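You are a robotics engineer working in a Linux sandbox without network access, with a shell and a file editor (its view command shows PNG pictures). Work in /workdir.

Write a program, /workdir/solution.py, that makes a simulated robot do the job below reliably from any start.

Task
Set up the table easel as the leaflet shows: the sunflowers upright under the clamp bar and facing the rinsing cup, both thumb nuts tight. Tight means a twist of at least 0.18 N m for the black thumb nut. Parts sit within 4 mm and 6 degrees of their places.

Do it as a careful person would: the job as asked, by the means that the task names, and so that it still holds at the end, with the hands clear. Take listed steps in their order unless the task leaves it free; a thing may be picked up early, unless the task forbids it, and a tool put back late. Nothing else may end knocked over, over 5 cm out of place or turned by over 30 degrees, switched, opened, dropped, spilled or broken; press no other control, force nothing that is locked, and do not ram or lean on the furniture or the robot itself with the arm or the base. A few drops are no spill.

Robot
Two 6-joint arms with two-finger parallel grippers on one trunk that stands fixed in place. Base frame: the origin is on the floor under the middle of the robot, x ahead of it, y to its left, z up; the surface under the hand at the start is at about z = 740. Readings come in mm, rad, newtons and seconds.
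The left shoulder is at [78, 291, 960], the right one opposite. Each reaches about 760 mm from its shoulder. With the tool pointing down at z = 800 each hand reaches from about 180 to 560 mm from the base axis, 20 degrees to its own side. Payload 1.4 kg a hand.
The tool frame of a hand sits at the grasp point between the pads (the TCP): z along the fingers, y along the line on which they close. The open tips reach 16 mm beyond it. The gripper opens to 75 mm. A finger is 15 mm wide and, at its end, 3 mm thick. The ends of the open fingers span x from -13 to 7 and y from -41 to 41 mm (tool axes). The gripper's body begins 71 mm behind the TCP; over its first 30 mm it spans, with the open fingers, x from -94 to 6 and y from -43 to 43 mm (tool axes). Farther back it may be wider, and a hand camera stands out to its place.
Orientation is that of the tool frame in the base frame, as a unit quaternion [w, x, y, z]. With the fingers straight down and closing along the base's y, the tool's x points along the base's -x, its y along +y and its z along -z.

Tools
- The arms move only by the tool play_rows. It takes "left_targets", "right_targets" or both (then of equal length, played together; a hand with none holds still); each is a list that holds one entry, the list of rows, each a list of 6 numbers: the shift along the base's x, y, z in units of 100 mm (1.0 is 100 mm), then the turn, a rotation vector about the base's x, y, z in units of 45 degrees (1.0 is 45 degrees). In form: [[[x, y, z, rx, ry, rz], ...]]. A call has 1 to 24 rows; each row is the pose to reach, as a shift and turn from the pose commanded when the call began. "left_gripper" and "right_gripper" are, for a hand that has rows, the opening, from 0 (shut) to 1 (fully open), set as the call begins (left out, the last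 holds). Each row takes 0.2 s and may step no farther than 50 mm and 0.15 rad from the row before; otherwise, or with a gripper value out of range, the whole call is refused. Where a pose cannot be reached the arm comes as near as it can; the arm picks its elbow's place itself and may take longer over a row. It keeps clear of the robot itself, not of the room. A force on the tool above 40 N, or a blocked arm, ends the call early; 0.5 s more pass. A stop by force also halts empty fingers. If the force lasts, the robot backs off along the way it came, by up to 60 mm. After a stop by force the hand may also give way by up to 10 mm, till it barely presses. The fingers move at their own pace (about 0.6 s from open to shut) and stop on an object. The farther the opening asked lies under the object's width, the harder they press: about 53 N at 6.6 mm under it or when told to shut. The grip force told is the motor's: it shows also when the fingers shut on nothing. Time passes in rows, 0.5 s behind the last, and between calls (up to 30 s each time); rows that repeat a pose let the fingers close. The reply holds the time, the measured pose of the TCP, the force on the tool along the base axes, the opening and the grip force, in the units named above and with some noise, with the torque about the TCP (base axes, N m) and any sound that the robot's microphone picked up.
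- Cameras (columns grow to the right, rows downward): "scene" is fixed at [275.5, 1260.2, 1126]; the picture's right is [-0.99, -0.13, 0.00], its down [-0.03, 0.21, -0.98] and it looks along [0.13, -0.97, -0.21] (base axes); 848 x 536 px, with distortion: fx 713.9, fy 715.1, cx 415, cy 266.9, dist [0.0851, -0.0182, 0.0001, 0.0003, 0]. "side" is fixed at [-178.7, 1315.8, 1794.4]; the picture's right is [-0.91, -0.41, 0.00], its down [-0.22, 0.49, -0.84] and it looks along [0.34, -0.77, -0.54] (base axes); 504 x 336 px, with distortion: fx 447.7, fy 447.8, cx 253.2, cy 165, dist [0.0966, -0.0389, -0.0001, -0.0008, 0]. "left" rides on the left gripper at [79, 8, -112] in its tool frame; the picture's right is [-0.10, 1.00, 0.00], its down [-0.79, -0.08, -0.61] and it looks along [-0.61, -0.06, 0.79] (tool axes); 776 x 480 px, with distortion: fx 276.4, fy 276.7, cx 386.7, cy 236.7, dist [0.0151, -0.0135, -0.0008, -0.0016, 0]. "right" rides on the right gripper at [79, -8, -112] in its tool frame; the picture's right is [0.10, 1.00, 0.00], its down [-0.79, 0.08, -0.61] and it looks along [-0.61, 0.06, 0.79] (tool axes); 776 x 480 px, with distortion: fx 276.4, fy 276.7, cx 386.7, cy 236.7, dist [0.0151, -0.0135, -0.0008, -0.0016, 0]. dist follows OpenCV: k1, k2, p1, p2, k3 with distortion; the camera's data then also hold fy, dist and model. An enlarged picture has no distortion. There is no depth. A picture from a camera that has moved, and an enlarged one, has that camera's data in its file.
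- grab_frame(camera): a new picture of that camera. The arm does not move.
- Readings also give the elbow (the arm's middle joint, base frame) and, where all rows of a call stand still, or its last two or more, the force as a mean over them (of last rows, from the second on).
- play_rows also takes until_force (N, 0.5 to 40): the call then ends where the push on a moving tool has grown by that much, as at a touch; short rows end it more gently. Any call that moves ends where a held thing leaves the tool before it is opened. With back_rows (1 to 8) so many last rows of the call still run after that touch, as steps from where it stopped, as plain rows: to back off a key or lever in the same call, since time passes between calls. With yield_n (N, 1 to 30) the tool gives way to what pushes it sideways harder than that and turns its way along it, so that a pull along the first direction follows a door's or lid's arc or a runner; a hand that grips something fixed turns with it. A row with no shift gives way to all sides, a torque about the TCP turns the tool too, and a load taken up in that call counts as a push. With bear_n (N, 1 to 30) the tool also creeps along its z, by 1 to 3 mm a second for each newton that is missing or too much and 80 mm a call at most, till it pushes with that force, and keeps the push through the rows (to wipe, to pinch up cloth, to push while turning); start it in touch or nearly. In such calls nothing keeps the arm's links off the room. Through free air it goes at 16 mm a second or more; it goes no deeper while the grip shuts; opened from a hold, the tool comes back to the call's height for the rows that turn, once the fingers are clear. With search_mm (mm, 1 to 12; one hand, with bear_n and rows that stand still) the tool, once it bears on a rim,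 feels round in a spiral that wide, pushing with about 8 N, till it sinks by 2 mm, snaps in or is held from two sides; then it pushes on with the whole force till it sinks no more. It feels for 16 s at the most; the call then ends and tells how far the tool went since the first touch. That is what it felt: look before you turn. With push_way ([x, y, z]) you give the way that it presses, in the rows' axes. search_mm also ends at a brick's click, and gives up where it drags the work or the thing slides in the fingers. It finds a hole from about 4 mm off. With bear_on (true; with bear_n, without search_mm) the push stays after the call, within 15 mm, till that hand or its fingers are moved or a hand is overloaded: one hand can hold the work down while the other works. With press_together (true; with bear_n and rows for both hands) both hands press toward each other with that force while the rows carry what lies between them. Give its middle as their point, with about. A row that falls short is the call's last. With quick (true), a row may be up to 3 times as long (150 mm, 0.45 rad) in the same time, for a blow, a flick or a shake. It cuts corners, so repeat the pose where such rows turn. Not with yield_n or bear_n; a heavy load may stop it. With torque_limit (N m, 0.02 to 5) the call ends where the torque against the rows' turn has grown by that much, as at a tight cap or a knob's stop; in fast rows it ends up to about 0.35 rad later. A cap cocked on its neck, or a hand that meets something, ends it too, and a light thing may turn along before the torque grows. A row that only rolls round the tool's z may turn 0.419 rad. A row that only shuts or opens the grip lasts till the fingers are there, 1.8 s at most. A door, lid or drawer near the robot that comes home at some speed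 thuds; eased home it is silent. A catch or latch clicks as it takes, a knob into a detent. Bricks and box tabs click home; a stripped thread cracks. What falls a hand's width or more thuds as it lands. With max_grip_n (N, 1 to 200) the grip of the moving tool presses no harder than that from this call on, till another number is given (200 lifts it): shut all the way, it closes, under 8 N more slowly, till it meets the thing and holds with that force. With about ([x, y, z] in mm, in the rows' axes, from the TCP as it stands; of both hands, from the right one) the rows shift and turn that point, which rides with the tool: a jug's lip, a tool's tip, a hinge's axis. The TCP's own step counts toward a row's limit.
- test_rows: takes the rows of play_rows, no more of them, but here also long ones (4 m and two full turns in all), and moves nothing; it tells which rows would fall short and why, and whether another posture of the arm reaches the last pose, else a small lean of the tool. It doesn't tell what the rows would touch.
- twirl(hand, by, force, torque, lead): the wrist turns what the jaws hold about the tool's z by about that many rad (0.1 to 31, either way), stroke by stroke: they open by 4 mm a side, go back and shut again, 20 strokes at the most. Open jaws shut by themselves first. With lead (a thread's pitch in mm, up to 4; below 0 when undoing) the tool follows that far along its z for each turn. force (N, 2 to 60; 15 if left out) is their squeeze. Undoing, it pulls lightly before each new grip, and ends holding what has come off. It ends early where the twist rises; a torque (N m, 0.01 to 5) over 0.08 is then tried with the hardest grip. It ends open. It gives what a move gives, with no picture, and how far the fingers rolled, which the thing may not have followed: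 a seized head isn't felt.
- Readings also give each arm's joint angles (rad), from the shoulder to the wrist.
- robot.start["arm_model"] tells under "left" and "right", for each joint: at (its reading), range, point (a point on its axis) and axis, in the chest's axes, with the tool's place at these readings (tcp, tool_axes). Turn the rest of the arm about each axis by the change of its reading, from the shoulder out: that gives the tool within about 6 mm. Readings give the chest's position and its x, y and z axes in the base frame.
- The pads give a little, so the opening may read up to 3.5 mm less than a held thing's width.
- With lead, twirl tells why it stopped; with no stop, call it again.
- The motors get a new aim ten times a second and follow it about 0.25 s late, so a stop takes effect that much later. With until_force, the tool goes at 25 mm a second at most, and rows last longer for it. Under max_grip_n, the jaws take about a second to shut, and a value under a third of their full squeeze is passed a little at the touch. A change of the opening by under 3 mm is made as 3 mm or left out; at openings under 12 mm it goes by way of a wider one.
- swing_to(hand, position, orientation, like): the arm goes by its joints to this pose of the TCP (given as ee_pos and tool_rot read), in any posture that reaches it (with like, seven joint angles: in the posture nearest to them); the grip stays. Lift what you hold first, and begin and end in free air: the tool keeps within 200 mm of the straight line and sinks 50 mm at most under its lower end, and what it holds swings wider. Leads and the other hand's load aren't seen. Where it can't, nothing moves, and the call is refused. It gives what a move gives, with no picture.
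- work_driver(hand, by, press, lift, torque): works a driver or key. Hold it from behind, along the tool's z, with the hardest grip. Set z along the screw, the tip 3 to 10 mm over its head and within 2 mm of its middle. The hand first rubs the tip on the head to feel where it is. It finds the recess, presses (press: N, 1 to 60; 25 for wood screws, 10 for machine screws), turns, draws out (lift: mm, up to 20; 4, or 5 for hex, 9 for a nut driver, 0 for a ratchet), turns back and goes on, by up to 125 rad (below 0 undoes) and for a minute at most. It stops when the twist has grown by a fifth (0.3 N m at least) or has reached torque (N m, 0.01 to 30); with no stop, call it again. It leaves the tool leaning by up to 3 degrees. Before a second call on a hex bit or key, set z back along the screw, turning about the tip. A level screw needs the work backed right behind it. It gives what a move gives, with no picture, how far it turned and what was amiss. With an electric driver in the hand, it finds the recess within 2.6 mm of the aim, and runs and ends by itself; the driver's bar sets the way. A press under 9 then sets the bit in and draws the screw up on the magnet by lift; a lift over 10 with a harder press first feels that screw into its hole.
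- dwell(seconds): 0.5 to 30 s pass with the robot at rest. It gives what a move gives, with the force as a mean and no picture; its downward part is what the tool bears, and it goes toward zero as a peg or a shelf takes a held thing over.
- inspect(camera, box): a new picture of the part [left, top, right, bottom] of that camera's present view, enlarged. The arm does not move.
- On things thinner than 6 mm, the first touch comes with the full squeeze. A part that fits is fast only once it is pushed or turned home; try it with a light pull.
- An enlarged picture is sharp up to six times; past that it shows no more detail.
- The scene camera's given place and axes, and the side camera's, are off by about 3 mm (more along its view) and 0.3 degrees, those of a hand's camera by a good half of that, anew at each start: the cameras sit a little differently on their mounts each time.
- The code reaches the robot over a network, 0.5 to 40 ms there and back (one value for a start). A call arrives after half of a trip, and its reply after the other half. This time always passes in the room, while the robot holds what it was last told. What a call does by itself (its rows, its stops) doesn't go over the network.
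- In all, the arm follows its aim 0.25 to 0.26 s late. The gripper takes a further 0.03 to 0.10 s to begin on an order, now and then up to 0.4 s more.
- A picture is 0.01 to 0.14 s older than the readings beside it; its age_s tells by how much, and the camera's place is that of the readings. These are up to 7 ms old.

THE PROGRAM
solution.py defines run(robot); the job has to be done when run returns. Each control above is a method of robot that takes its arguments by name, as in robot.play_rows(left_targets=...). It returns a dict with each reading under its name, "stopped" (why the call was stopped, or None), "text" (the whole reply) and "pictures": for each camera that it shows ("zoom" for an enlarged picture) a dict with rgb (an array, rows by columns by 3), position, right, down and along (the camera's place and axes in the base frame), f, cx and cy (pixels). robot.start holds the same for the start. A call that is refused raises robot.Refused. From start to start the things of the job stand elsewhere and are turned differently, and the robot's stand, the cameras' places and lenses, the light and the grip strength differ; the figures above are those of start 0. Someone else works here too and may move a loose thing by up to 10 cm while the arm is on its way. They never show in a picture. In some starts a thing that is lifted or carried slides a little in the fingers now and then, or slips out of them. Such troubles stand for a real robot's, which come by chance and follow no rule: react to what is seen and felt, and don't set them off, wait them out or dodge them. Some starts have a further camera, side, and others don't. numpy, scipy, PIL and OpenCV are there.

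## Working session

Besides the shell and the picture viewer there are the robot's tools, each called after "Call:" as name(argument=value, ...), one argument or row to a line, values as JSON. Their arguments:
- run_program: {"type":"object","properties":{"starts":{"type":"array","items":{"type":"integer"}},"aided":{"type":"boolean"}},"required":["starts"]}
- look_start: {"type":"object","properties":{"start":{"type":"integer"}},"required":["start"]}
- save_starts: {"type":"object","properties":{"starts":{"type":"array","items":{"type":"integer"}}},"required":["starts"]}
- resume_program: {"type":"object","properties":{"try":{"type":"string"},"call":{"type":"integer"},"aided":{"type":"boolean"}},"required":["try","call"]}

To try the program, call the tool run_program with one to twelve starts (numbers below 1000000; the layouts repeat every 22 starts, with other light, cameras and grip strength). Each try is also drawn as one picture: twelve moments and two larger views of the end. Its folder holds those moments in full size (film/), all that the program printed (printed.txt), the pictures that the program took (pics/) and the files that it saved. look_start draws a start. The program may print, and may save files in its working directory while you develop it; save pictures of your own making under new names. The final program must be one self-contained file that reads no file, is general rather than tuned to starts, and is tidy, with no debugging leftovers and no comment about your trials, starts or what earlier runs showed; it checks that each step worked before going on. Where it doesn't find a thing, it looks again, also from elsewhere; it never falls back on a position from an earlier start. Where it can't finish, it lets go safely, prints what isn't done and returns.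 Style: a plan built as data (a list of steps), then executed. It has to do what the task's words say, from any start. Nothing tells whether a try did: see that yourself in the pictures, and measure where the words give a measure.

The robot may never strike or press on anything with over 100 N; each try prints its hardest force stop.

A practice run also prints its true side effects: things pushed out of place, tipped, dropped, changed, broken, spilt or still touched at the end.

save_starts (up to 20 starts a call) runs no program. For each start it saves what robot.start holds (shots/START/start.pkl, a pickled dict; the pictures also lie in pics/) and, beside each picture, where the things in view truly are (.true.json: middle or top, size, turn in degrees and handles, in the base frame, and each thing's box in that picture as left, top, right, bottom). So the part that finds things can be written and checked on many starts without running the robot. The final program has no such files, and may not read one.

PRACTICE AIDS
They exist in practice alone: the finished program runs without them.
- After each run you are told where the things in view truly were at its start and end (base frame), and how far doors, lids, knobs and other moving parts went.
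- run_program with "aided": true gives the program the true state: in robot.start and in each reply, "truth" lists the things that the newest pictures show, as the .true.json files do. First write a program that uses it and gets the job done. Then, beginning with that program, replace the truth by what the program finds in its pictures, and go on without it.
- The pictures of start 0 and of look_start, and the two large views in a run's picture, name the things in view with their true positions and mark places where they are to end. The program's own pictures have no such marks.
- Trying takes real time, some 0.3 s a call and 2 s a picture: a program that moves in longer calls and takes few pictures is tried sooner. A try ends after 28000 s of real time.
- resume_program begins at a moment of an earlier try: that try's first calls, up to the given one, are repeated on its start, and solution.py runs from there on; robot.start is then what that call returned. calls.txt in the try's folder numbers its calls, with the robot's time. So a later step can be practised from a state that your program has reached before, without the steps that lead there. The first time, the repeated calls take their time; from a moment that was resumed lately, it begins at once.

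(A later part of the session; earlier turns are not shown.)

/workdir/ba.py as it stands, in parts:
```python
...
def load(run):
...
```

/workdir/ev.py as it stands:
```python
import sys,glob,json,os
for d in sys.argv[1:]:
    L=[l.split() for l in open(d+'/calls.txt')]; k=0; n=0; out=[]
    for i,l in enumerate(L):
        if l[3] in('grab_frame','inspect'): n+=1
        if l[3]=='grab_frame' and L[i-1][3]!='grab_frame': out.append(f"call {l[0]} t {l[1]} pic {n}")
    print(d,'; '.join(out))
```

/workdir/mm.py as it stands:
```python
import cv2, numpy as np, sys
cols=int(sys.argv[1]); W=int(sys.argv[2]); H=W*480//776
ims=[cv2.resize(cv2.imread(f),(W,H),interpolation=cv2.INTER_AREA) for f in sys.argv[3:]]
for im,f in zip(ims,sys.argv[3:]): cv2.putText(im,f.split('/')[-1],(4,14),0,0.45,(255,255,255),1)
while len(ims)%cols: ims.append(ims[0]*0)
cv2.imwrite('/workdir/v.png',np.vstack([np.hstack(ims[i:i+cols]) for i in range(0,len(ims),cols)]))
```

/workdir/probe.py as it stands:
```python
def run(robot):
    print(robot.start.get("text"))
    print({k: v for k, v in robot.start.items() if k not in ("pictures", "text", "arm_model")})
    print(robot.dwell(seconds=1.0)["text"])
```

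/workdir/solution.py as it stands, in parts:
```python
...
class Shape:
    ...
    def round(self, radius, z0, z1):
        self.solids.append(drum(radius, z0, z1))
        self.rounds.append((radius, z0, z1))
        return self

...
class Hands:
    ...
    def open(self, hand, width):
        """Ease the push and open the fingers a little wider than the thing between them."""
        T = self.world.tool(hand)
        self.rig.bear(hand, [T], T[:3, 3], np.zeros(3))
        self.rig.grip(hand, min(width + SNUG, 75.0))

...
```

View /workdir/v.png

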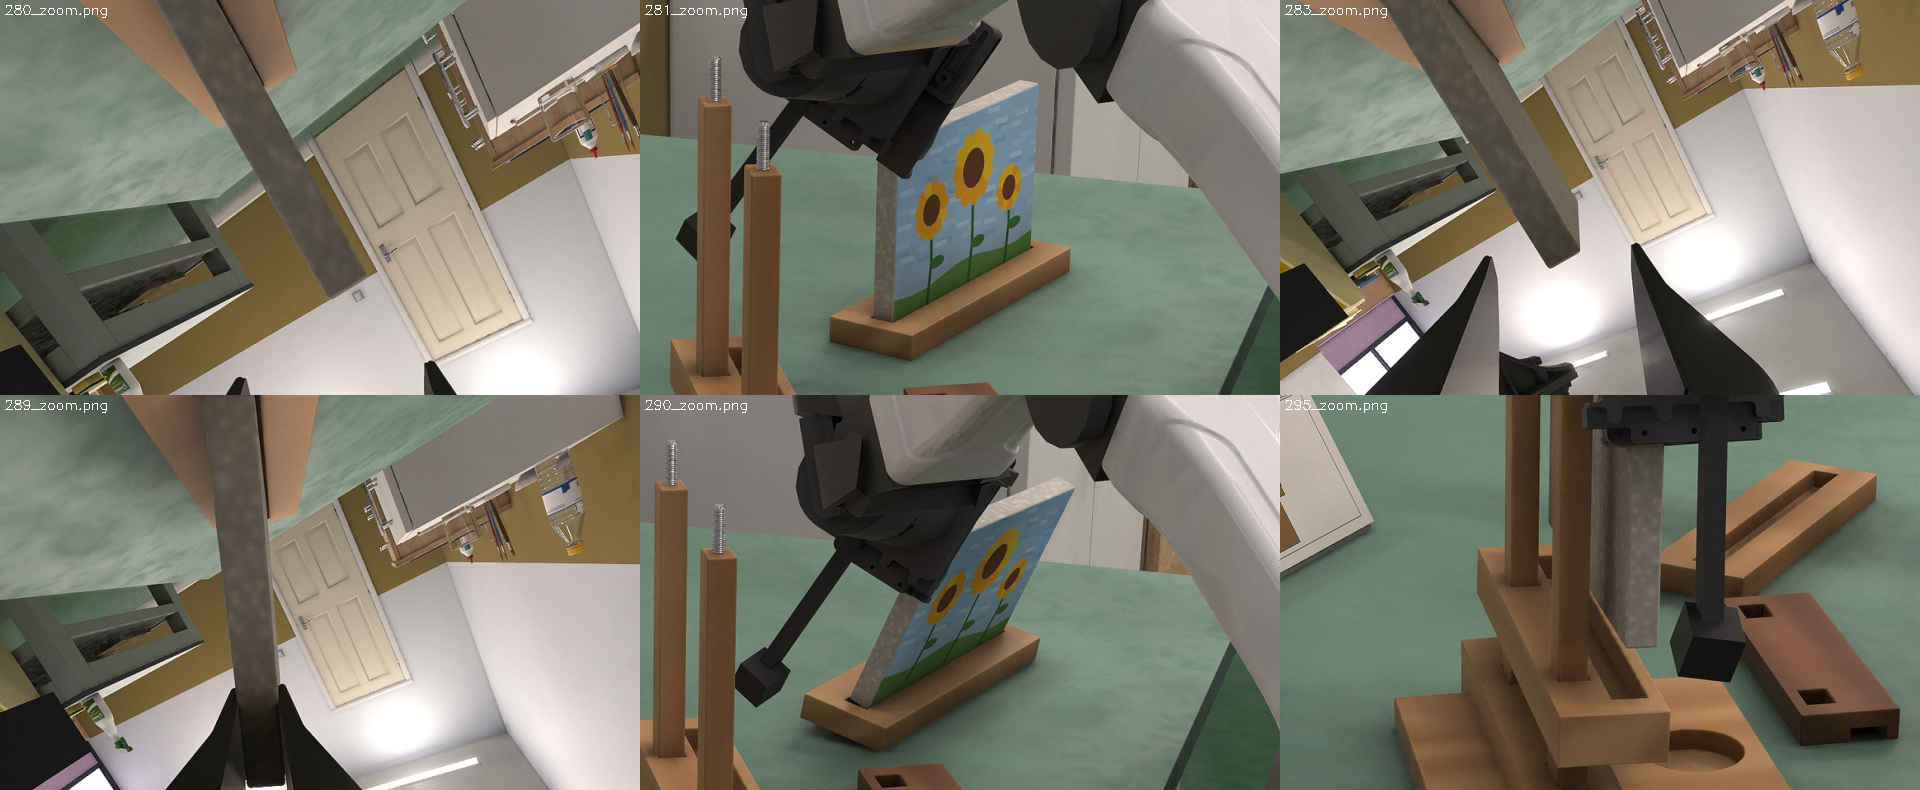

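```bash
cd /workdir; for f in runs/0{19,2}*_start*/log.txt; do a=$(grep "grasp canvas" $f | sed 's/.*<//' | tr '\n' ' '); b=$(sed -n '/grasp canvas/,/bring/p' $f | grep -A3 "shut 1" | grep -o "block:[0-9.]*\|inhand \[[^]]*\]" | tr '\n' ' '); echo "$(dirname $f | cut -c6-) $a $b"; done
```

```text
019_start0  
019_start1  
019_start11 right pad [-15.   0. 118.] z [-0.6  0.  -0.8] tilt 25 s -3.6>  block:0.22 block:0.30 inhand [-12.76   0.03 -14.11] 
019_start16 right pad [-15.   0. 118.] z [-0.6  0.  -0.8] tilt 0 s -0.9>  block:0.92 block:0.99 inhand [-0.27  0.04 -0.81] 
019_start2 right pad [-30.   0. 118.] z [-0.7  0.  -0.7] tilt 0 s -0.3>  block:1.00 block:0.85 inhand [ 0.86  0.05 -0.22] 
019_start3 right pad [  0.   0. 118.] z [-0.5  0.  -0.9] tilt 19 s -2.6>  block:0.26 block:0.36 inhand [-4.04 -0.18 -7.82] 
019_start5 right pad [-15.   0. 118.] z [-0.6  0.  -0.8] tilt 7 s -1.1>  block:0.22 block:0.47 inhand [-7.36  0.09 -6.28] 
019_start6  
019_start7 right pad [ 30.   0. 118.] z [ 0.7  0.  -0.7] tilt 0 s -0.5>  block:1.00 block:0.36 inhand [ 2.53 -0.28 -0.73] 
020_start0 right pad [-15.   0. 118.] z [-0.6  0.  -0.8] tilt 0 s -0.7>  block:0.36 block:0.29 block:0.29 
020_start10 right pad [-15.   0. 118.] z [-0.6  0.  -0.8] tilt 0 s -0.3>  block:1.00 block:0.77 inhand [-1.55  0.07 -1.48] 
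020_start11 right pad [-15.   0. 118.] z [-0.6  0.  -0.8] tilt 25 s -3.7>  block:0.30 block:0.11 inhand [-4.21  0.08 -1.09] 
020_start2 right pad [-30.   0. 118.] z [-0.7  0.  -0.7] tilt 0 s -0.4>  block:0.39 block:0.45 inhand [-1.65  0.03  0.53] 
020_start3 right pad [  0.   0. 118.] z [-0.3  0.  -0.9] tilt 19 s -2.7>  block:0.27 block:0.34 inhand [-3.98 -0.2  -9.24] 
020_start4 right pad [  0.   0. 118.] z [-0.3  0.  -0.9] tilt 25 s -3.7>  block:0.06 block:0.22 inhand [  0.83   0.1  -10.26] 
020_start5 right pad [-15.   0. 118.] z [-0.6  0.  -0.8] tilt 7 s -1.1>  block:0.28 block:0.46 inhand [-5.41  0.15 -6.26] 
020_start6 right pad [  0.   0. 118.] z [ 0.5  0.  -0.9] tilt 0 s -0.1>  block:1.00 block:0.24 inhand [0.52 0.48 1.08] 
020_start7 right pad [ 15.   0. 118.] z [ 0.6  0.  -0.8] tilt 0 s -2.8> right pad [  0.   0. 118.] z [-0.3  0.  -0.9] tilt 0 s -0.6>  block:0.95 block:0.80 inhand [ 0.54 -0.06 -0.71] inhand [-0.52  0.05 -1.38] 
020_start8 right pad [  0.   0. 118.] z [ 0.5  0.  -0.9] tilt 13 s -1.8>  block:0.58 block:0.22 inhand [ 0.3  -0.05 -4.19] 
023_start12 right pad [  0.   0. 118.] z [ 0.5  0.  -0.9] tilt 19 s -2.5>  block:0.67 block:0.25 block:0.27 
023_start13 right pad [  0.   0. 118.] z [ 0.5  0.  -0.9] tilt 0 s -0.1>  block:1.00 inhand [-1.71 -0.11 -2.89] 
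023_start14 right pad [  0.   0. 118.] z [ 0.3  0.  -0.9] tilt 19 s -2.8>  block:0.57 block:0.19 inhand [ 1.96 -0.02 -7.4 ] 
023_start15 right pad [  0.   0. 118.] z [ 0.5  0.  -0.9] tilt 0 s -0.1>  block:1.00 block:0.44 inhand [ 1.69 -0.2   0.37] 
023_start17 right pad [ 15.   0. 118.] z [-0.2  0.  -1. ] tilt 7 s -4.8>  block:1.00 block:0.65 inhand [ 2.09 -0.1  -4.75] 
023_start18 right pad [-15.   0. 118.] z [-0.6  0.  -0.8] tilt 7 s -1.6>  block:1.00 block:0.94 inhand [-3.39  0.02 -4.53] 
023_start19 right pad [  0.   0. 118.] z [ 0.5  0.  -0.9] tilt 19 s -2.8>  block:0.59 block:0.36 inhand [-5.12  0.05 -7.52] 
023_start20 right pad [  0.   0. 118.] z [ 0.5  0.  -0.9] tilt 0 s -0.3>  block:1.00 inhand [-0.14 -0.05 -1.11] 
023_start21  
023_start22 left pad [-83.   0. 118.] z [ 1.   0.  -0.3] tilt 25 s -5.1>  block:0.63 block:0.13 inhand [-7.81 -0.01  4.76] 
023_start23  
023_start9  
024_start24 right pad [-30.   0. 118.] z [-0.7  0.  -0.7] tilt 0 s -0.5>  block:1.00 block:0.94 inhand [-0.32 -0.02  1.76] 
024_start25 right pad [  0.   0. 118.] z [-0.3  0.  -0.9] tilt 19 s -2.7>  block:0.28 block:0.27 inhand [-0.16 -0.27  3.06] 
024_start26 right pad [  0.   0. 118.] z [ 0.5  0.  -0.9] tilt 25 s -3.4>  block:0.40 block:0.30 inhand [ -7.47  -0.06 -12.34] 
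024_start27 right pad [-15.   0. 118.] z [-0.6  0.  -0.8] tilt 7 s -1.1>  block:0.29 block:0.22 inhand [-5.38 -0.04 -5.59] 
024_start28 right pad [  0.   0. 118.] z [ 0.5  0.  -0.9] tilt 0 s -0.1>  block:1.00 block:0.28 inhand [ 0.23 -0.23  0.77] 
024_start29 right pad [ 15.   0. 118.] z [ 0.6  0.  -0.8] tilt 0 s -0.8>  block:1.00 block:0.24 block:1.00 
024_start30  
024_start31 right pad [  0.   0. 118.] z [ 0.3  0.  -0.9] tilt 25 s -3.1>  block:0.59 block:0.08 inhand [ -2.17  -0.14 -10.78] 
024_start32 right pad [ 83.   0. 118.] z [-0.8  0.  -0.6] tilt 7 s -2.5>  block:0.23 block:0.70 inhand [-7.02  0.06 -6.87] 
024_start33 right pad [-30.   0. 118.] z [-0.7  0.  -0.7] tilt 25 s -3.9>  block:0.34 block:0.52 block:0.52 
024_start34 right pad [  0.   0. 118.] z [ 0.8  0.  -0.6] tilt 13 s -2.0> left pad [-15.   0. 118.] z [-0.6  0.  -0.8] tilt 0 s -0.2>  block:1.00 block:0.00 inhand [-1.42 -0.32 -0.57] block:0.39 inhand [-0.87  0.07 -1.01] 
024_start35 right pad [  0.   0. 118.] z [ 0.5  0.  -0.9] tilt 0 s -0.1>  block:0.95 block:0.23 inhand [ 0.23 -0.45 -0.27] 
025_start30  
028_start37 right pad [  0.   0. 118.] z [ 0.5  0.  -0.9] tilt 0 s -0.1>  block:1.00 block:0.56 inhand [ 2.5  -0.13 -1.72] 
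028_start38 right pad [-15.   0. 118.] z [-0.6  0.  -0.8] tilt 0 s -0.7>  block:1.00 block:0.80 block:0.79 
028_start43 right pad [-15.   0. 118.] z [-0.6  0.  -0.8] tilt 7 s -1.1>  block:0.22 block:0.38 inhand [-6.04 -0.   -7.42] 
028_start44 left pad [-83.   0. 118.] z [ 1.   0.  -0.3] tilt 25 s -5.2>  block:0.38 block:0.26 inhand [-10.74  -0.21   3.48] 
028_start45 right pad [  0.   0. 118.] z [-0.3  0.  -0.9] tilt 7 s -0.9>  block:0.58 block:0.95 inhand [-0.17  0.04 -1.33] 
```

```bash
cd /workdir; sed -n '/stand the easel within/,/slide the ledge/p' runs/028_start37/log.txt | cut -c1-250; python3 ev.py runs/026_start37; sed -n 128,160p runs/026_start37/calls.txt | tr '\n' ';'; ls runs/026_start37/pics | grep png | sed -n 52,70p | tr '\n' ' '
```

```text
===== [141 159s 253r] stand the easel within reach
[141 159s 257r] SITE ([ 395. -256.  740.] 60) -> ([ 425. -200.  740.] 60) score -8.6 evals 14 ledge:-3.4 canvas:-0.1 clamp:-0.5 head:-0.6 nut1:-0.8 nut2:-0.9 cup:-0.9
[141 159s 257r] move_foot <right pad [-95.   0.  32.] z [ 0.7  0.  -0.7] tilt 0 s -1.4> arr(15, 4, 4)
[144 174s 265r] grasp foot <right pad [-95.   0.  32.] z [ 0.7  0.  -0.7] tilt 0 s -1.4>
     see 146 right foot:0.98 post1:1.00 post2:0.94 ledge:1.00 clamp:0.86 head:0.53 leaflet:0.79 cup:0.83 nut1:0.60 nut2:1.00
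     see 147 scene foot:0.98 post1:0.89 ledge:0.99 block:0.90 clamp:0.95 leaflet:0.91 canvas:1.00 cup:0.96
     see 149 right foot:0.98 post1:1.00 ledge:1.00 clamp:0.90 head:0.56 leaflet:0.00 cup:0.91 nut1:0.73
     settle 0.98 
     grip 0 -> 43.7 53.3N t 180.1
   shut 43.7 53.3
   TRAIL 153 right [ 0.2  1.1 -0.8 -1.9  4.4 -0. ] lead [ 0.   0.  -0.2  0.1 -0.   0. ] q [-13.  21. 139.   5.  37.  70.]
     bear 2 1N 
[154 183s 277r] release right None
     bear 1 -0N 
     grip 58 -> 57.8 0.1N t 184.5
     see 158 right foot:0.96 post1:1.00 clamp:0.98 head:0.70 leaflet:0.61 cup:0.84 nut1:0.44
     see 159 scene foot:0.95 post1:0.95 ledge:0.94 clamp:1.00 leaflet:0.90 canvas:1.00 cup:0.90
## saved step05 at call 159
===== [159 186s 282r] slide the ledge down the uprights
runs/026_start37 call 1 t 1.2 pic 1; call 19 t 17.0 pic 17; call 146 t 181.7 pic 61
128 157.9 s play_rows;129 158.0 s inspect;130 158.1 s inspect;131 158.2 s inspect;132 166.4 s play_rows;133 170.3 s play_rows;134 171.8 s play_rows;135 173.2 s play_rows;136 173.9 s play_rows;137 173.9 s inspect;138 174.1 s inspect;139 175.3 s play_rows;140 175.3 s inspect;141 176.5 s play_rows;142 177.3 s play_rows;143 178.9 s play_rows;144 180.7 s play_rows;145 181.7 s play_rows;146 181.7 s grab_frame;147 181.7 s grab_frame;148 181.8 s grab_frame;149 181.8 s grab_frame;150 183.2 s play_rows;151 184.1 s play_rows;152 184.9 s play_rows;153 185.8 s play_rows;154 187.4 s play_rows;155 187.4 s inspect;156 187.5 s inspect;157 193.8 s play_rows;158 197.2 s play_rows;159 197.2 s inspect;160 197.3 s inspect;123_zoom.png 124_zoom.png 125_zoom.png 127_zoom.png 128_zoom.png 129_zoom.png 130_zoom.png 151_zoom.png 152_zoom.png 153_zoom.png 160_zoom.png 161_zoom.png 164_zoom.png 170_left.png 171_right.png 172_scene.png 173_side.png 179_zoom.png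 180_zoom.png 
```

```bash
cd /workdir; R=runs/026_start37/pics; python3 mm.py 3 640 $R/160_zoom.png $R/161_zoom.png $R/164_zoom.png $R/171_right.png $R/172_scene.png $R/173_side.png; cp probe.py solution.py
```

```text
(no output)
```

View /workdir/v.png

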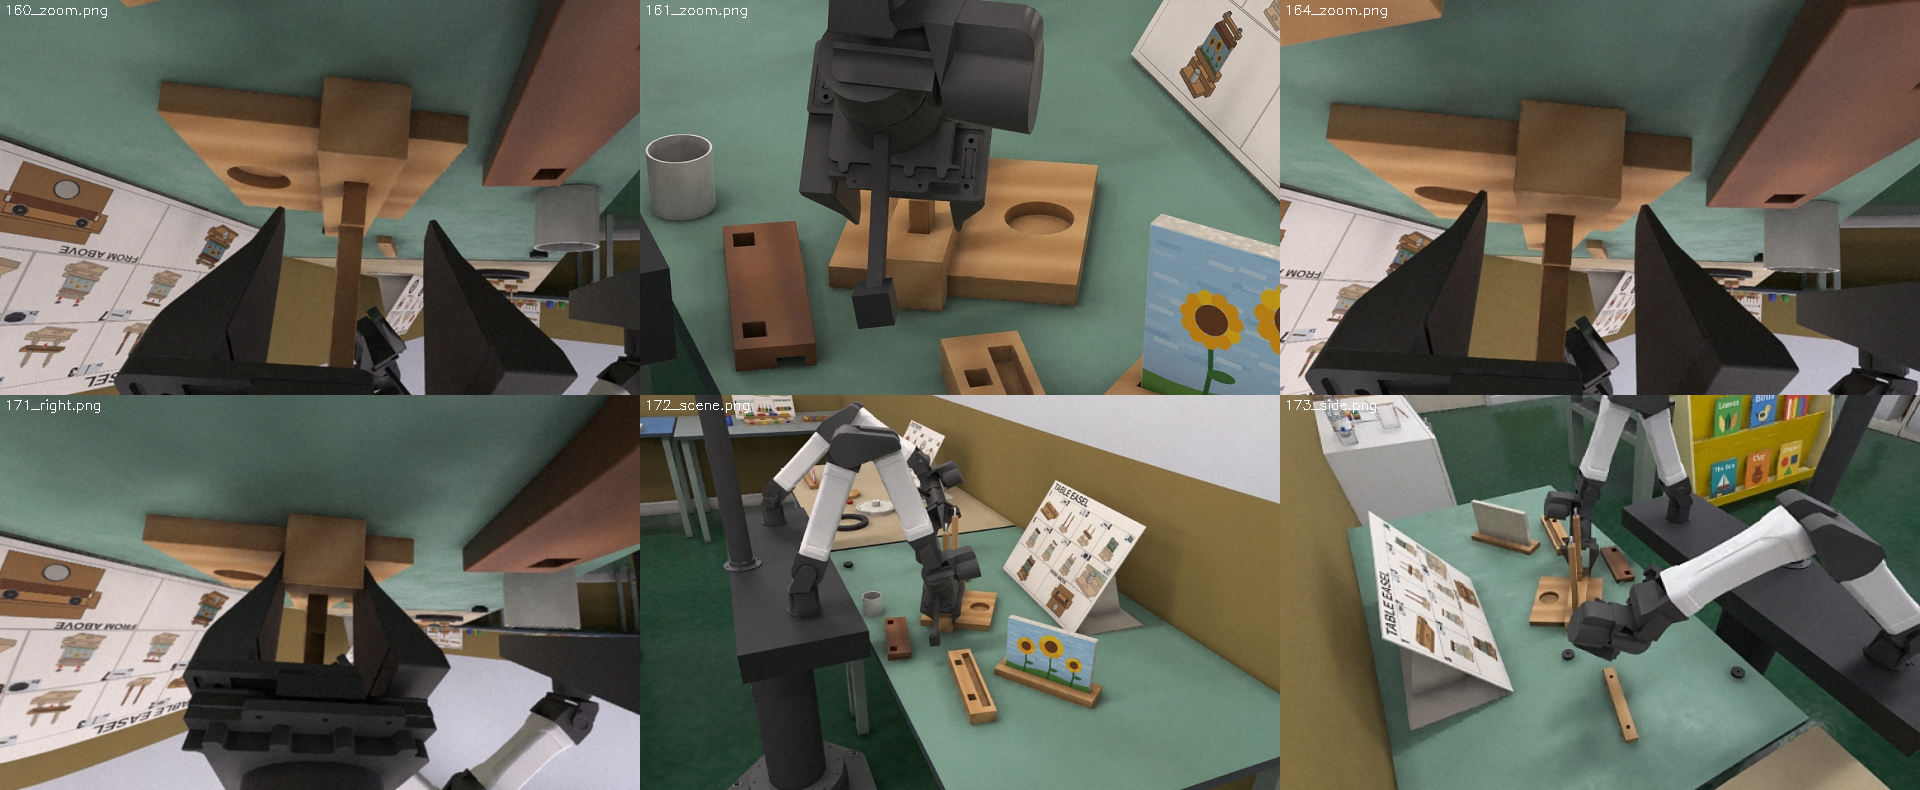

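Call:
resume_program(
  try="026_start37",
  call=145,
)

```text
start 37: the program ran to its end; ended at 183 s after 1 calls; force stops 1, the hardest at 40 N; side effects: te foot is still touched; picture: runs/029_start37/film.png
truly, at the start (base frame, mm): easel foot middle [463.0, -251.0, 760.0], turned 175.0 degrees; easel upright middle [420.0, -111.0, 747.0], turned -89.0 degrees; easel upright middle [365.0, -60.0, 747.0], turned -90.0 degrees; easel ledge middle [336.0, -541.0, 753.0], turned 80.0 degrees; sunflower canvas middle [488.0, -584.0, 811.0], turned -54.0 degrees; dark clamp bar middle [254.0, -309.0, 749.0], turned 77.0 degrees; easel head bar middle [496.0, 98.0, 747.0], turned 74.0 degrees; rinsing cup middle [236.0, -152.0, 765.0], turned -89.0 degrees; black thumb nut middle [529.0, -63.0, 747.0], turned 13.0 degrees; black thumb nut middle [240.0, 158.0, 747.0], turned -131.0 degrees; canvas block middle [488.0, -584.0, 749.0], turned -54.0 degrees
truly, at the end (base frame, mm): easel foot middle [446.0, -230.0, 760.0], turned 58.0 degrees; easel upright middle [456.0, -166.0, 874.0], turned -122.0 degrees; easel upright middle [393.0, -268.0, 874.0], turned -122.0 degrees; easel ledge middle [336.0, -541.0, 753.0], turned 80.0 degrees; sunflower canvas middle [488.0, -584.0, 811.0], turned -54.0 degrees; dark clamp bar middle [254.0, -309.0, 749.0], turned 77.0 degrees; easel head bar middle [496.0, 98.0, 747.0], turned 74.0 degrees; rinsing cup middle [236.0, -152.0, 765.0], turned -89.0 degrees; black thumb nut middle [529.0, -63.0, 747.0], turned 13.0 degrees; black thumb nut middle [240.0, 158.0, 747.0], turned -131.0 degrees; canvas block middle [488.0, -584.0, 749.0], turned -54.0 degrees; leaflet middle [748.0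, -248.0, 873.0], turned -94.0 degrees
37, 0.379, 0.0, 2.431, 0.038, 0.874, -1.204]
right_elbow: [173.9, -327.9, 1205.0]
right joints allow a turn about the tool's z of: [3.491, -0.698]
chest position: [-0.2, -0.0, 959.9]
chest axes: [[1.0, 0.0, 0.0001], [0.0, 1.0, 0.0], [-0.0001, 0.0, 1.0]]
stops so far: 1, the hardest at 40 N
stopped in row 2 (right hand): the force on the tool passed its limit at 40 N (the readings are from after the stop); the commanded pose is now the measured one
{'stopped': 'stopped in row 2 (right hand): the force on the tool passed its limit at 40 N (the readings are from after the stop); the commanded pose is now the measured one', 'time': 181.7, 'left_ee_pos': [453.2, -43.7, 902.7], 'left_tool_rot': [-0.124, -0.312, 0.848, -0.411], 'left_contact_force': [0.5, 0.2, -0.3], 'left_ft_torque': [0.02, 0.01, 0.02], 'left_width': 31.9, 'left_grasp_force': 0.1, 'left_joint angles': [0.438, 0.731, 0.0, 1.51, 0.37, 0.822, 1.356], 'left_elbow': [238.1, 217.1, 1156.0], 'right_ee_pos': [374.5, -298.7, 770.7], 'right_tool_rot': [0.326, -0.476, 0.8, 0.162], 'right_contact_force': [0.2, -0.2, 0.5], 'right_ft_torque': [0.04, -0.06, 0.08], 'right_width': 43.7, 'right_grasp_force': 53.1, 'right_joint angles': [-0.237, 0.379, 0.0, 2.431, 0.038, 0.874, -1.204], 'right_elbow': [173.9, -327.9, 1205.0], "right joints allow a turn about the tool's z of": [3.491, -0.698], 'chest position': [-0.2, -0.0, 959.9], 'chest axes': [[1.0, 0.0, 0.0001], [0.0, 1.0, 0.0], [-0.0001, 0.0, 1.0]], 'stops so far': '1, the hardest at 40 N', 'stopped in row 2 (right hand)': 'the force on the tool passed its limit at 40 N (the readings are from after the stop); the commanded pose is now the measured one'}
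time: 183.2
left_ee_pos: [453.2, -43.7, 902.6]
left_tool_rot: [-0.124, -0.312, 0.848, -0.411]
left_contact_force: [0.3, 0.5, 0.2]
left_mean force: [0.04, -0.03, -0.05]
left_ft_torque: [0.01, 0.01, 0.02]
left_width: 31.9
left_grasp_force: 0.1
left_joint angles: [0.438, 0.731, 0.0, 1.51, 0.37, 0.822, 1.356]
left_elbow: [238.1, 217.1, 1156.0]
right_ee_pos: [374.5, -298.7, 770.7]
right_tool_rot: [0.326, -0.477, 0.8, 0.163]
right_contact_force: [0.0, -1.5, 0.5]
right_mean force: [-0.52, -0.55, 1.37]
right_ft_torque: [-0.08, 0.06, 0.0]
right_width: 43.7
right_grasp_force: 52.6
right_joint angles: [-0.237, 0.379, 0.0, 2.431, 0.038, 0.874, -1.204]
right_elbow: [173.9, -327.9, 1205.0]
chest position: [-0.2, -0.0, 959.9]
chest axes: [[1.0, 0.0, 0.0], [0.0, 1.0, 0.0], [0.0, 0.0, 1.0]]
stops so far: 1, the hardest at 40 N
```

```bash
cd /workdir; cp final_026.py solution.py; cat > t41.py <<'E'
import pickle, sys, numpy as np
np.set_printoptions(precision=1, suppress=True, linewidth=200)
import final_026 as S
d, a, b = sys.argv[1], int(sys.argv[2]), int(sys.argv[3])
for n, k, kw, r, dr in pickle.load(open(f'runs/{d}/calls.pkl', 'rb')):
    if a <= n <= b and k == 'play_rows':
        h = 'left' if 'left_targets' in kw else 'right'
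        rows = np.array(kw[h + '_targets'][0])
        print(n, h, len(rows), 'last', rows[-1, :3] * 100, rows[-1, 3:] * 45, 'F', np.array(r[h + '_contact_force']), 'M', r[h + '_ft_torque'], 'ee', r[h + '_ee_pos'], 'w', r[h + '_width'], r['stopped'] or '')
E
python3 t41.py 028_start37 148 158; python3 - <<'E'
import pickle, glob, numpy as np
for f in sorted(glob.glob('/workdir/runs/028*/calls.pkl')):
    L=[]
    for n,k,kw,r,dr in pickle.load(open(f,'rb')):
        if k=='play_rows':
            h = 'left' if 'left_targets' in kw else 'right'
            L.append((round(float(np.linalg.norm(r[h+'_contact_force']))),n))
    print(f, sorted(L)[::-1][:12])
E
```

```text
148 right 3 last [  4.5  18.1 -39.1] [ 0.8  1.2 -0.4] F [-0.2 -0.8  2.6] M [-0.04, 0.06, 0.05] ee [340.4, -357.1, 790.6] w 64.1 
150 right 3 last [  3.6   9.7 -15.7] [0.2 0.2 0. ] F [ 0.9 -2.3 -0.6] M [-0.02, 0.09, 0.04] ee [343.1, -347.5, 775.4] w 64.1 
151 right 1 last [ 6.3 -4.3 -0.2] [-1.3 -0.5  0.1] F [-1.4  0.1  0. ] M [0.0, -0.06, -0.01] ee [345.0, -347.8, 774.6] w 64.1 
152 right 1 last [0. 0. 0.] [0. 0. 0.] F [-2.8  0.9  1.4] M [0.13, -0.19, 0.1] ee [344.9, -347.5, 774.4] w 43.7 
153 right 6 last [32.4 57.6  3.7] [ 0.3 -0.6 -0.3] F [-2.9 -1.3  1.9] M [-0.49, 0.18, -0.09] ee [369.1, -301.8, 771.4] w 43.9 
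154 right 2 last [ -5.8   6.6 -18.8] [ 2.5 -0.5  1.1] F [-4.6 -6.8 17.8] M [-0.11, 0.79, 0.25] ee [376.5, -295.5, 769.0] w 43.9 
155 right 1 last [ 3.6 -4.8 12. ] [ 1.2 -0.7 -1.2] F [-1.3  0.8  3.9] M [-0.46, 0.1, -0.26] ee [376.8, -296.5, 770.0] w 43.7 
156 right 1 last [0. 0. 0.] [0. 0. 0.] F [-1.8 -1.2  3.6] M [-0.08, 0.1, -0.11] ee [376.5, -294.5, 770.6] w 57.8 
157 right 5 last [ -7.7 -25.9  58.1] [ 0.5 -1.3 -0.1] F [ 0.2  0.8 -2.5] M [-0.07, -0.03, -0.04] ee [366.6, -314.0, 820.9] w 57.8 
/workdir/runs/028_start37/calls.pkl [(20, 154), (14, 604), (14, 600), (14, 598), (13, 825), (13, 822), (13, 821), (13, 820), (13, 797), (13, 611), (13, 610), (13, 608)]
/workdir/runs/028_start38/calls.pkl [(14, 940), (14, 937), (14, 704), (13, 938), (13, 676), (13, 263), (12, 939), (12, 936), (12, 935), (12, 934), (12, 933), (12, 907)]
/workdir/runs/028_start43/calls.pkl [(14, 848), (14, 656), (14, 655), (13, 880), (13, 879), (13, 877), (13, 871), (13, 851), (13, 847), (13, 659), (13, 657), (13, 635)]
/workdir/runs/028_start44/calls.pkl [(17, 253), (15, 817), (13, 820), (13, 794), (13, 594), (13, 592), (12, 844), (12, 821), (12, 819), (12, 818), (12, 816), (12, 791)]
/workdir/runs/028_start45/calls.pkl [(14, 785), (14, 600), (13, 811), (13, 789), (13, 788), (13, 632), (13, 614), (13, 598), (13, 393), (13, 130), (12, 814), (12, 812)]
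```

```bash
cd /workdir; for d in runs/0{19,2}*_start*; do f=$d/log.txt; [ -f $f ] || f=$d/printed.txt; s=$(grep -o "the [a-z]* slipped" $f | awk '{print $2}' | tr '\n' ' '); e=$(tail -1 $d/printed.txt | cut -c1-70); [ -n "$s" ] && echo "$(basename $d): $s | $e"; done; cat src/i_sight.py
```

```text
020_start3: nut  | GAVE UP: tighten the first thumb nut | 6 setbacks ['tighten the first 
020_start5: head  | GAVE UP: put the head bar on the studs | 7 setbacks ['put the second u
023_start9: post post  | CRASH: ValueError: zero-size array to reduction operation maximum whic
024_start25: post  | done (no side) | 1 setbacks ['put the second upright into the foot: th
024_start30: ledge  | GAVE UP: slide the ledge down the uprights | 8 setbacks ['slide the le
026_start38: head  | The easel is set up.
026_start42: post ledge  | The easel is set up.
026_start43: post  | The easel is set up.
026_start46: ledge head cup  | Not done: set the rinsing cup in its recess; take the hands clear
028_start37: ledge head  | done | 2 setbacks ['slide the ledge down the uprights: the ledge slipp
028_start43: clamp  | done | 1 setbacks ['slide the clamp bar onto the canvas: the clamp sli
# ---------------------------------------------------------------- keeping an eye on the parts

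Verdict = namedtuple("Verdict", "best found clear")


def tally(fits):
    """The numbers of edges that were found and that were expected."""
    return sum(fit.found * fit.expected for fit in fits), sum(fit.expected for fit in fits)


def verdict(parts, results):
    """How well pictures back some parts: the best share of edges found, their number, and whether that is clear."""
    pictures = [[result[part.name] for part in parts if part.name in result] for result in results]
    fits = [fit for some in pictures for fit in some]
    if not fits:
        return Verdict(1.0, 0.0, True)
    found, expected = tally(fits)
    hit, whole = sum(fit.support for fit in fits) + np.diag(doubt(1.0, 1.0) ** -2)
    weakest = np.linalg.eigvals(np.linalg.solve(whole, hit)).real.min()
    best = max(np.divide(*tally(some)) for some in pictures if some)
    return Verdict(best, found, found > 0.78 * expected and weakest > 0.3)


def around(point, radius):
    return np.asarray(point) + radius * np.vstack([np.eye(3), -np.eye(3)])


def aimed(eyes, target):
    """Camera poses [eye, roll] that show the target above the fingers."""
    along = unit(target - eyes)
    right = unit(np.cross(along, EZ) + 1e-6)
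    C = np.tile(np.eye(4), (len(eyes), 1, 1))
    C[:, :3] = np.stack([right, np.cross(along, right), along, eyes], -1)
    rolls = [pose(R=rot(EZ * roll) @ rot(EY * pan) @ rot(-EX * dip))
             for roll in np.arange(12) * math.pi / 6 for pan, dip in ((0, 0.25), (0, 0.5), (0.5, 0.25), (-0.5, 0.25))]
    return C[:, None] @ np.array(rolls)


class Eyes:
    """Checks and refines parts whose place is roughly known, in enlarged pictures."""

    def __init__(self, rig):
        self.rig, self.world = rig, rig.world
        self.fixed = [camera for camera in ("scene", "side") if camera in self.world.lens]
        self.views = []

    def preview(self, camera, points, parts, q=None):
        """The box to enlarge around the points, and the edges of the parts that it should show."""
        world, lens = self.world, self.world.lens[camera]
        C = world.camera(camera) if q is None else world.tool(camera, q) @ world.mount[camera]
        box = lens.box(apply(inv(C), points))
        if box is None:
            return None, []
        view, screens = lens.enlarged(box), world.screens(camera, q)
        return box, [Edges(view, C, part.shape, world.place(part), besides(screens, part)) for part in parts]

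    def watch(self, parts, cameras, points=None):
        """Look at the parts and refine their poses; returns those that should have shown and did not."""
        world, before, fits = self.world, self.world.remember(), []
        self.views = []
        if points is None:
            points = np.vstack([around(apply(world.place(p), p.shape.middle), p.shape.radius + 25) for p in parts])
        for camera in cameras:
            box, edges = self.preview(camera, points, [p for part in parts for p in world.assembly(part)])
            if any(len(e) >= 14 for e in edges):
                self.views.append((self.rig.picture(camera, box), camera))
                fits.append(world.see(*self.views[-1]))
                for name, fit in fits[-1].items():
                    part = world.parts[name]
                    part.misses = part.misses + 1 if fit.found < 0.3 and part not in parts else 0
        verdicts = self.reconsider(parts, [verdict(world.assembly(part), fits) for part in parts], before)
        return [part for part, v in zip(parts, verdicts) if v.best < SEEN or not part.sure]

    def reconsider(self, parts, verdicts, before):
        """Go through the last pictures again, both ways, with more leeway for the parts that are in doubt."""
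        world = self.world
        for size, way in ((4.0, 1), (4.0, -1), (10.0, 1), (10.0, -1)):
            doubtful = [(part, v) for part, v in zip(parts, verdicts) if not v.clear]
            if not doubtful:
                break
            kept = world.remember()
            world.recall(before)
            for part, _ in doubtful:
                self.widen(part, size)
            order = np.argsort(-sum(np.array(self.backing(part)) for part, _ in doubtful))
            fits = [world.see(*self.views[k]) for k in order[::way]]
            second = [verdict(world.assembly(part), fits) for part in parts]
            margin = sum(2.0 + 0.05 * v.found for _, v in doubtful)
            if sum(v.found for v in second) > sum(v.found for v in verdicts) + margin:
                verdicts = second
            else:
                world.recall(kept)
        return verdicts

    def widen(self, part, size):
        """Allow that a part has moved by about `size` in the ways that are open to it."""
        world = self.world
        if isinstance(part.parent, str):
            world.loosen(part, doubt((size, 0.3, size), (0.5, 1.5 * size, 0.5)), world.tool(part.parent) @ pose(PAD))
            world.mistrust(part.parent, 4.0 * WOBBLE)
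        elif part.parent:
            world.loosen(part, doubt((size if part.kind == "canvas" else 0.3, 0.3, size), (1.0, 1.0, 0.3)))
            self.widen(part.parent, size / 2)
        else:
            world.sway(size / 8 * (part.kind == "foot"))
            middle = pose(apply(world.place(part), part.shape.middle))
            world.loosen(part, doubt((size, size, 0), (0, 0, size / 2)), middle)

    def backing(self, part):
        """For each of the last pictures: how many of the part's edges it shows, if it shows most of them."""
        parts = self.world.assembly(part)
        pictures = [[self.world.fit(view, camera, p)[1] for p in parts] for view, camera in self.views]
        return [tally([fit for fit in fits if fit and fit.found > 0.7])[0] for fits in pictures]

    def accept(self, part):
        """Refine a part from the last pictures, the clearest first, if they back its pose."""
        backing = self.backing(part)
        if max(backing, default=0.0) < 5:
            return False
        for k in np.argsort(backing)[::-1]:
            self.world.see(*self.views[k], [part])
        return True

    def information(self, camera, points, held, bases, q=None):
        """What a picture would tell of the held part's pose against the bases', about the middle of the points."""
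        doubts, edges = [], self.preview(camera, points, [held] + bases, q)[1]
        for group in (slice(0, 1), slice(1, None)):
            H = np.diag(doubt(10.0, 10.0) ** -2)
            for part, e in list(zip([held] + bases, edges))[group]:
                lever = apply(self.world.place(part), part.shape.middle) - points.mean(0)
                G = np.hstack([e.gradient[:, :3], e.gradient[:, 3:] + np.cross(lever, e.gradient[:, :3])])
                H = H + G.T @ (G * (e.share / e.noise ** 2)[:, None])
            doubts.append(np.linalg.inv(H))
        return np.linalg.inv(sum(doubts) + np.diag(doubt(0.1, 0.05) ** 2))

    def viewpoints(self, hand, target, distances, heights, keep_clear=()):
        """Postures, the easiest for each place, in which a hand's camera faces a target."""
        world = self.world
        eyes = np.array([target + d * np.array([math.cos(a) * math.cos(e), math.sin(a) * math.cos(e), math.sin(e)])
                         for d in distances for e in np.array(heights) * DEG for a in np.arange(18) * math.pi / 9])
        q = world.joints(hand, aimed(eyes, target) @ inv(world.mount[hand]))
        scores = np.minimum(slack(q), 0.25) - 0.02 * np.linalg.norm((q - world.q[hand]) * JOINT_COST, axis=-1)
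        q = q[np.arange(len(q))[:, None], np.argsort(-scores, axis=1)[:, :3]].reshape(-1, 6)
        space = Space(world, hand, world.opening[hand])
        covers = [space.other] + [world.balls(OTHER[hand], posture) for posture in keep_clear]
        space.other = tuple(np.concatenate(column) for column in zip(*covers))
        good = slack(q) > 0.08
        if good.any():
            good[good] = space.clearance(q[good]) > 28
        good = good.reshape(-1, 3)
        return q.reshape(-1, 3, 6)[good.any(1), good.argmax(1)[good.any(1)]]

    def best_viewpoints(self, hand, points, held, bases, keep_clear):
        """Postures for the free hand from which it sees best how the held part stands to the bases."""
        q = self.viewpoints(hand, points.mean(0), (230, 330), (0, 20, 45), keep_clear)
        known = sum(self.information(camera, points, held, bases) for camera in self.fixed + [OTHER[hand]]) / 2
        weights = np.array([1.0, 1.0, 0.3, 600.0, 600.0, 0.0 if held.kind in ("nut", "cup") else 3000.0])
        q = q[::1 + len(q) // 40]
        errors = [np.diag(np.linalg.inv(known + self.information(hand, points, held, bases, posture))) @ weights
                  for posture in q]
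        return q[np.argsort(errors)[:3]]
```

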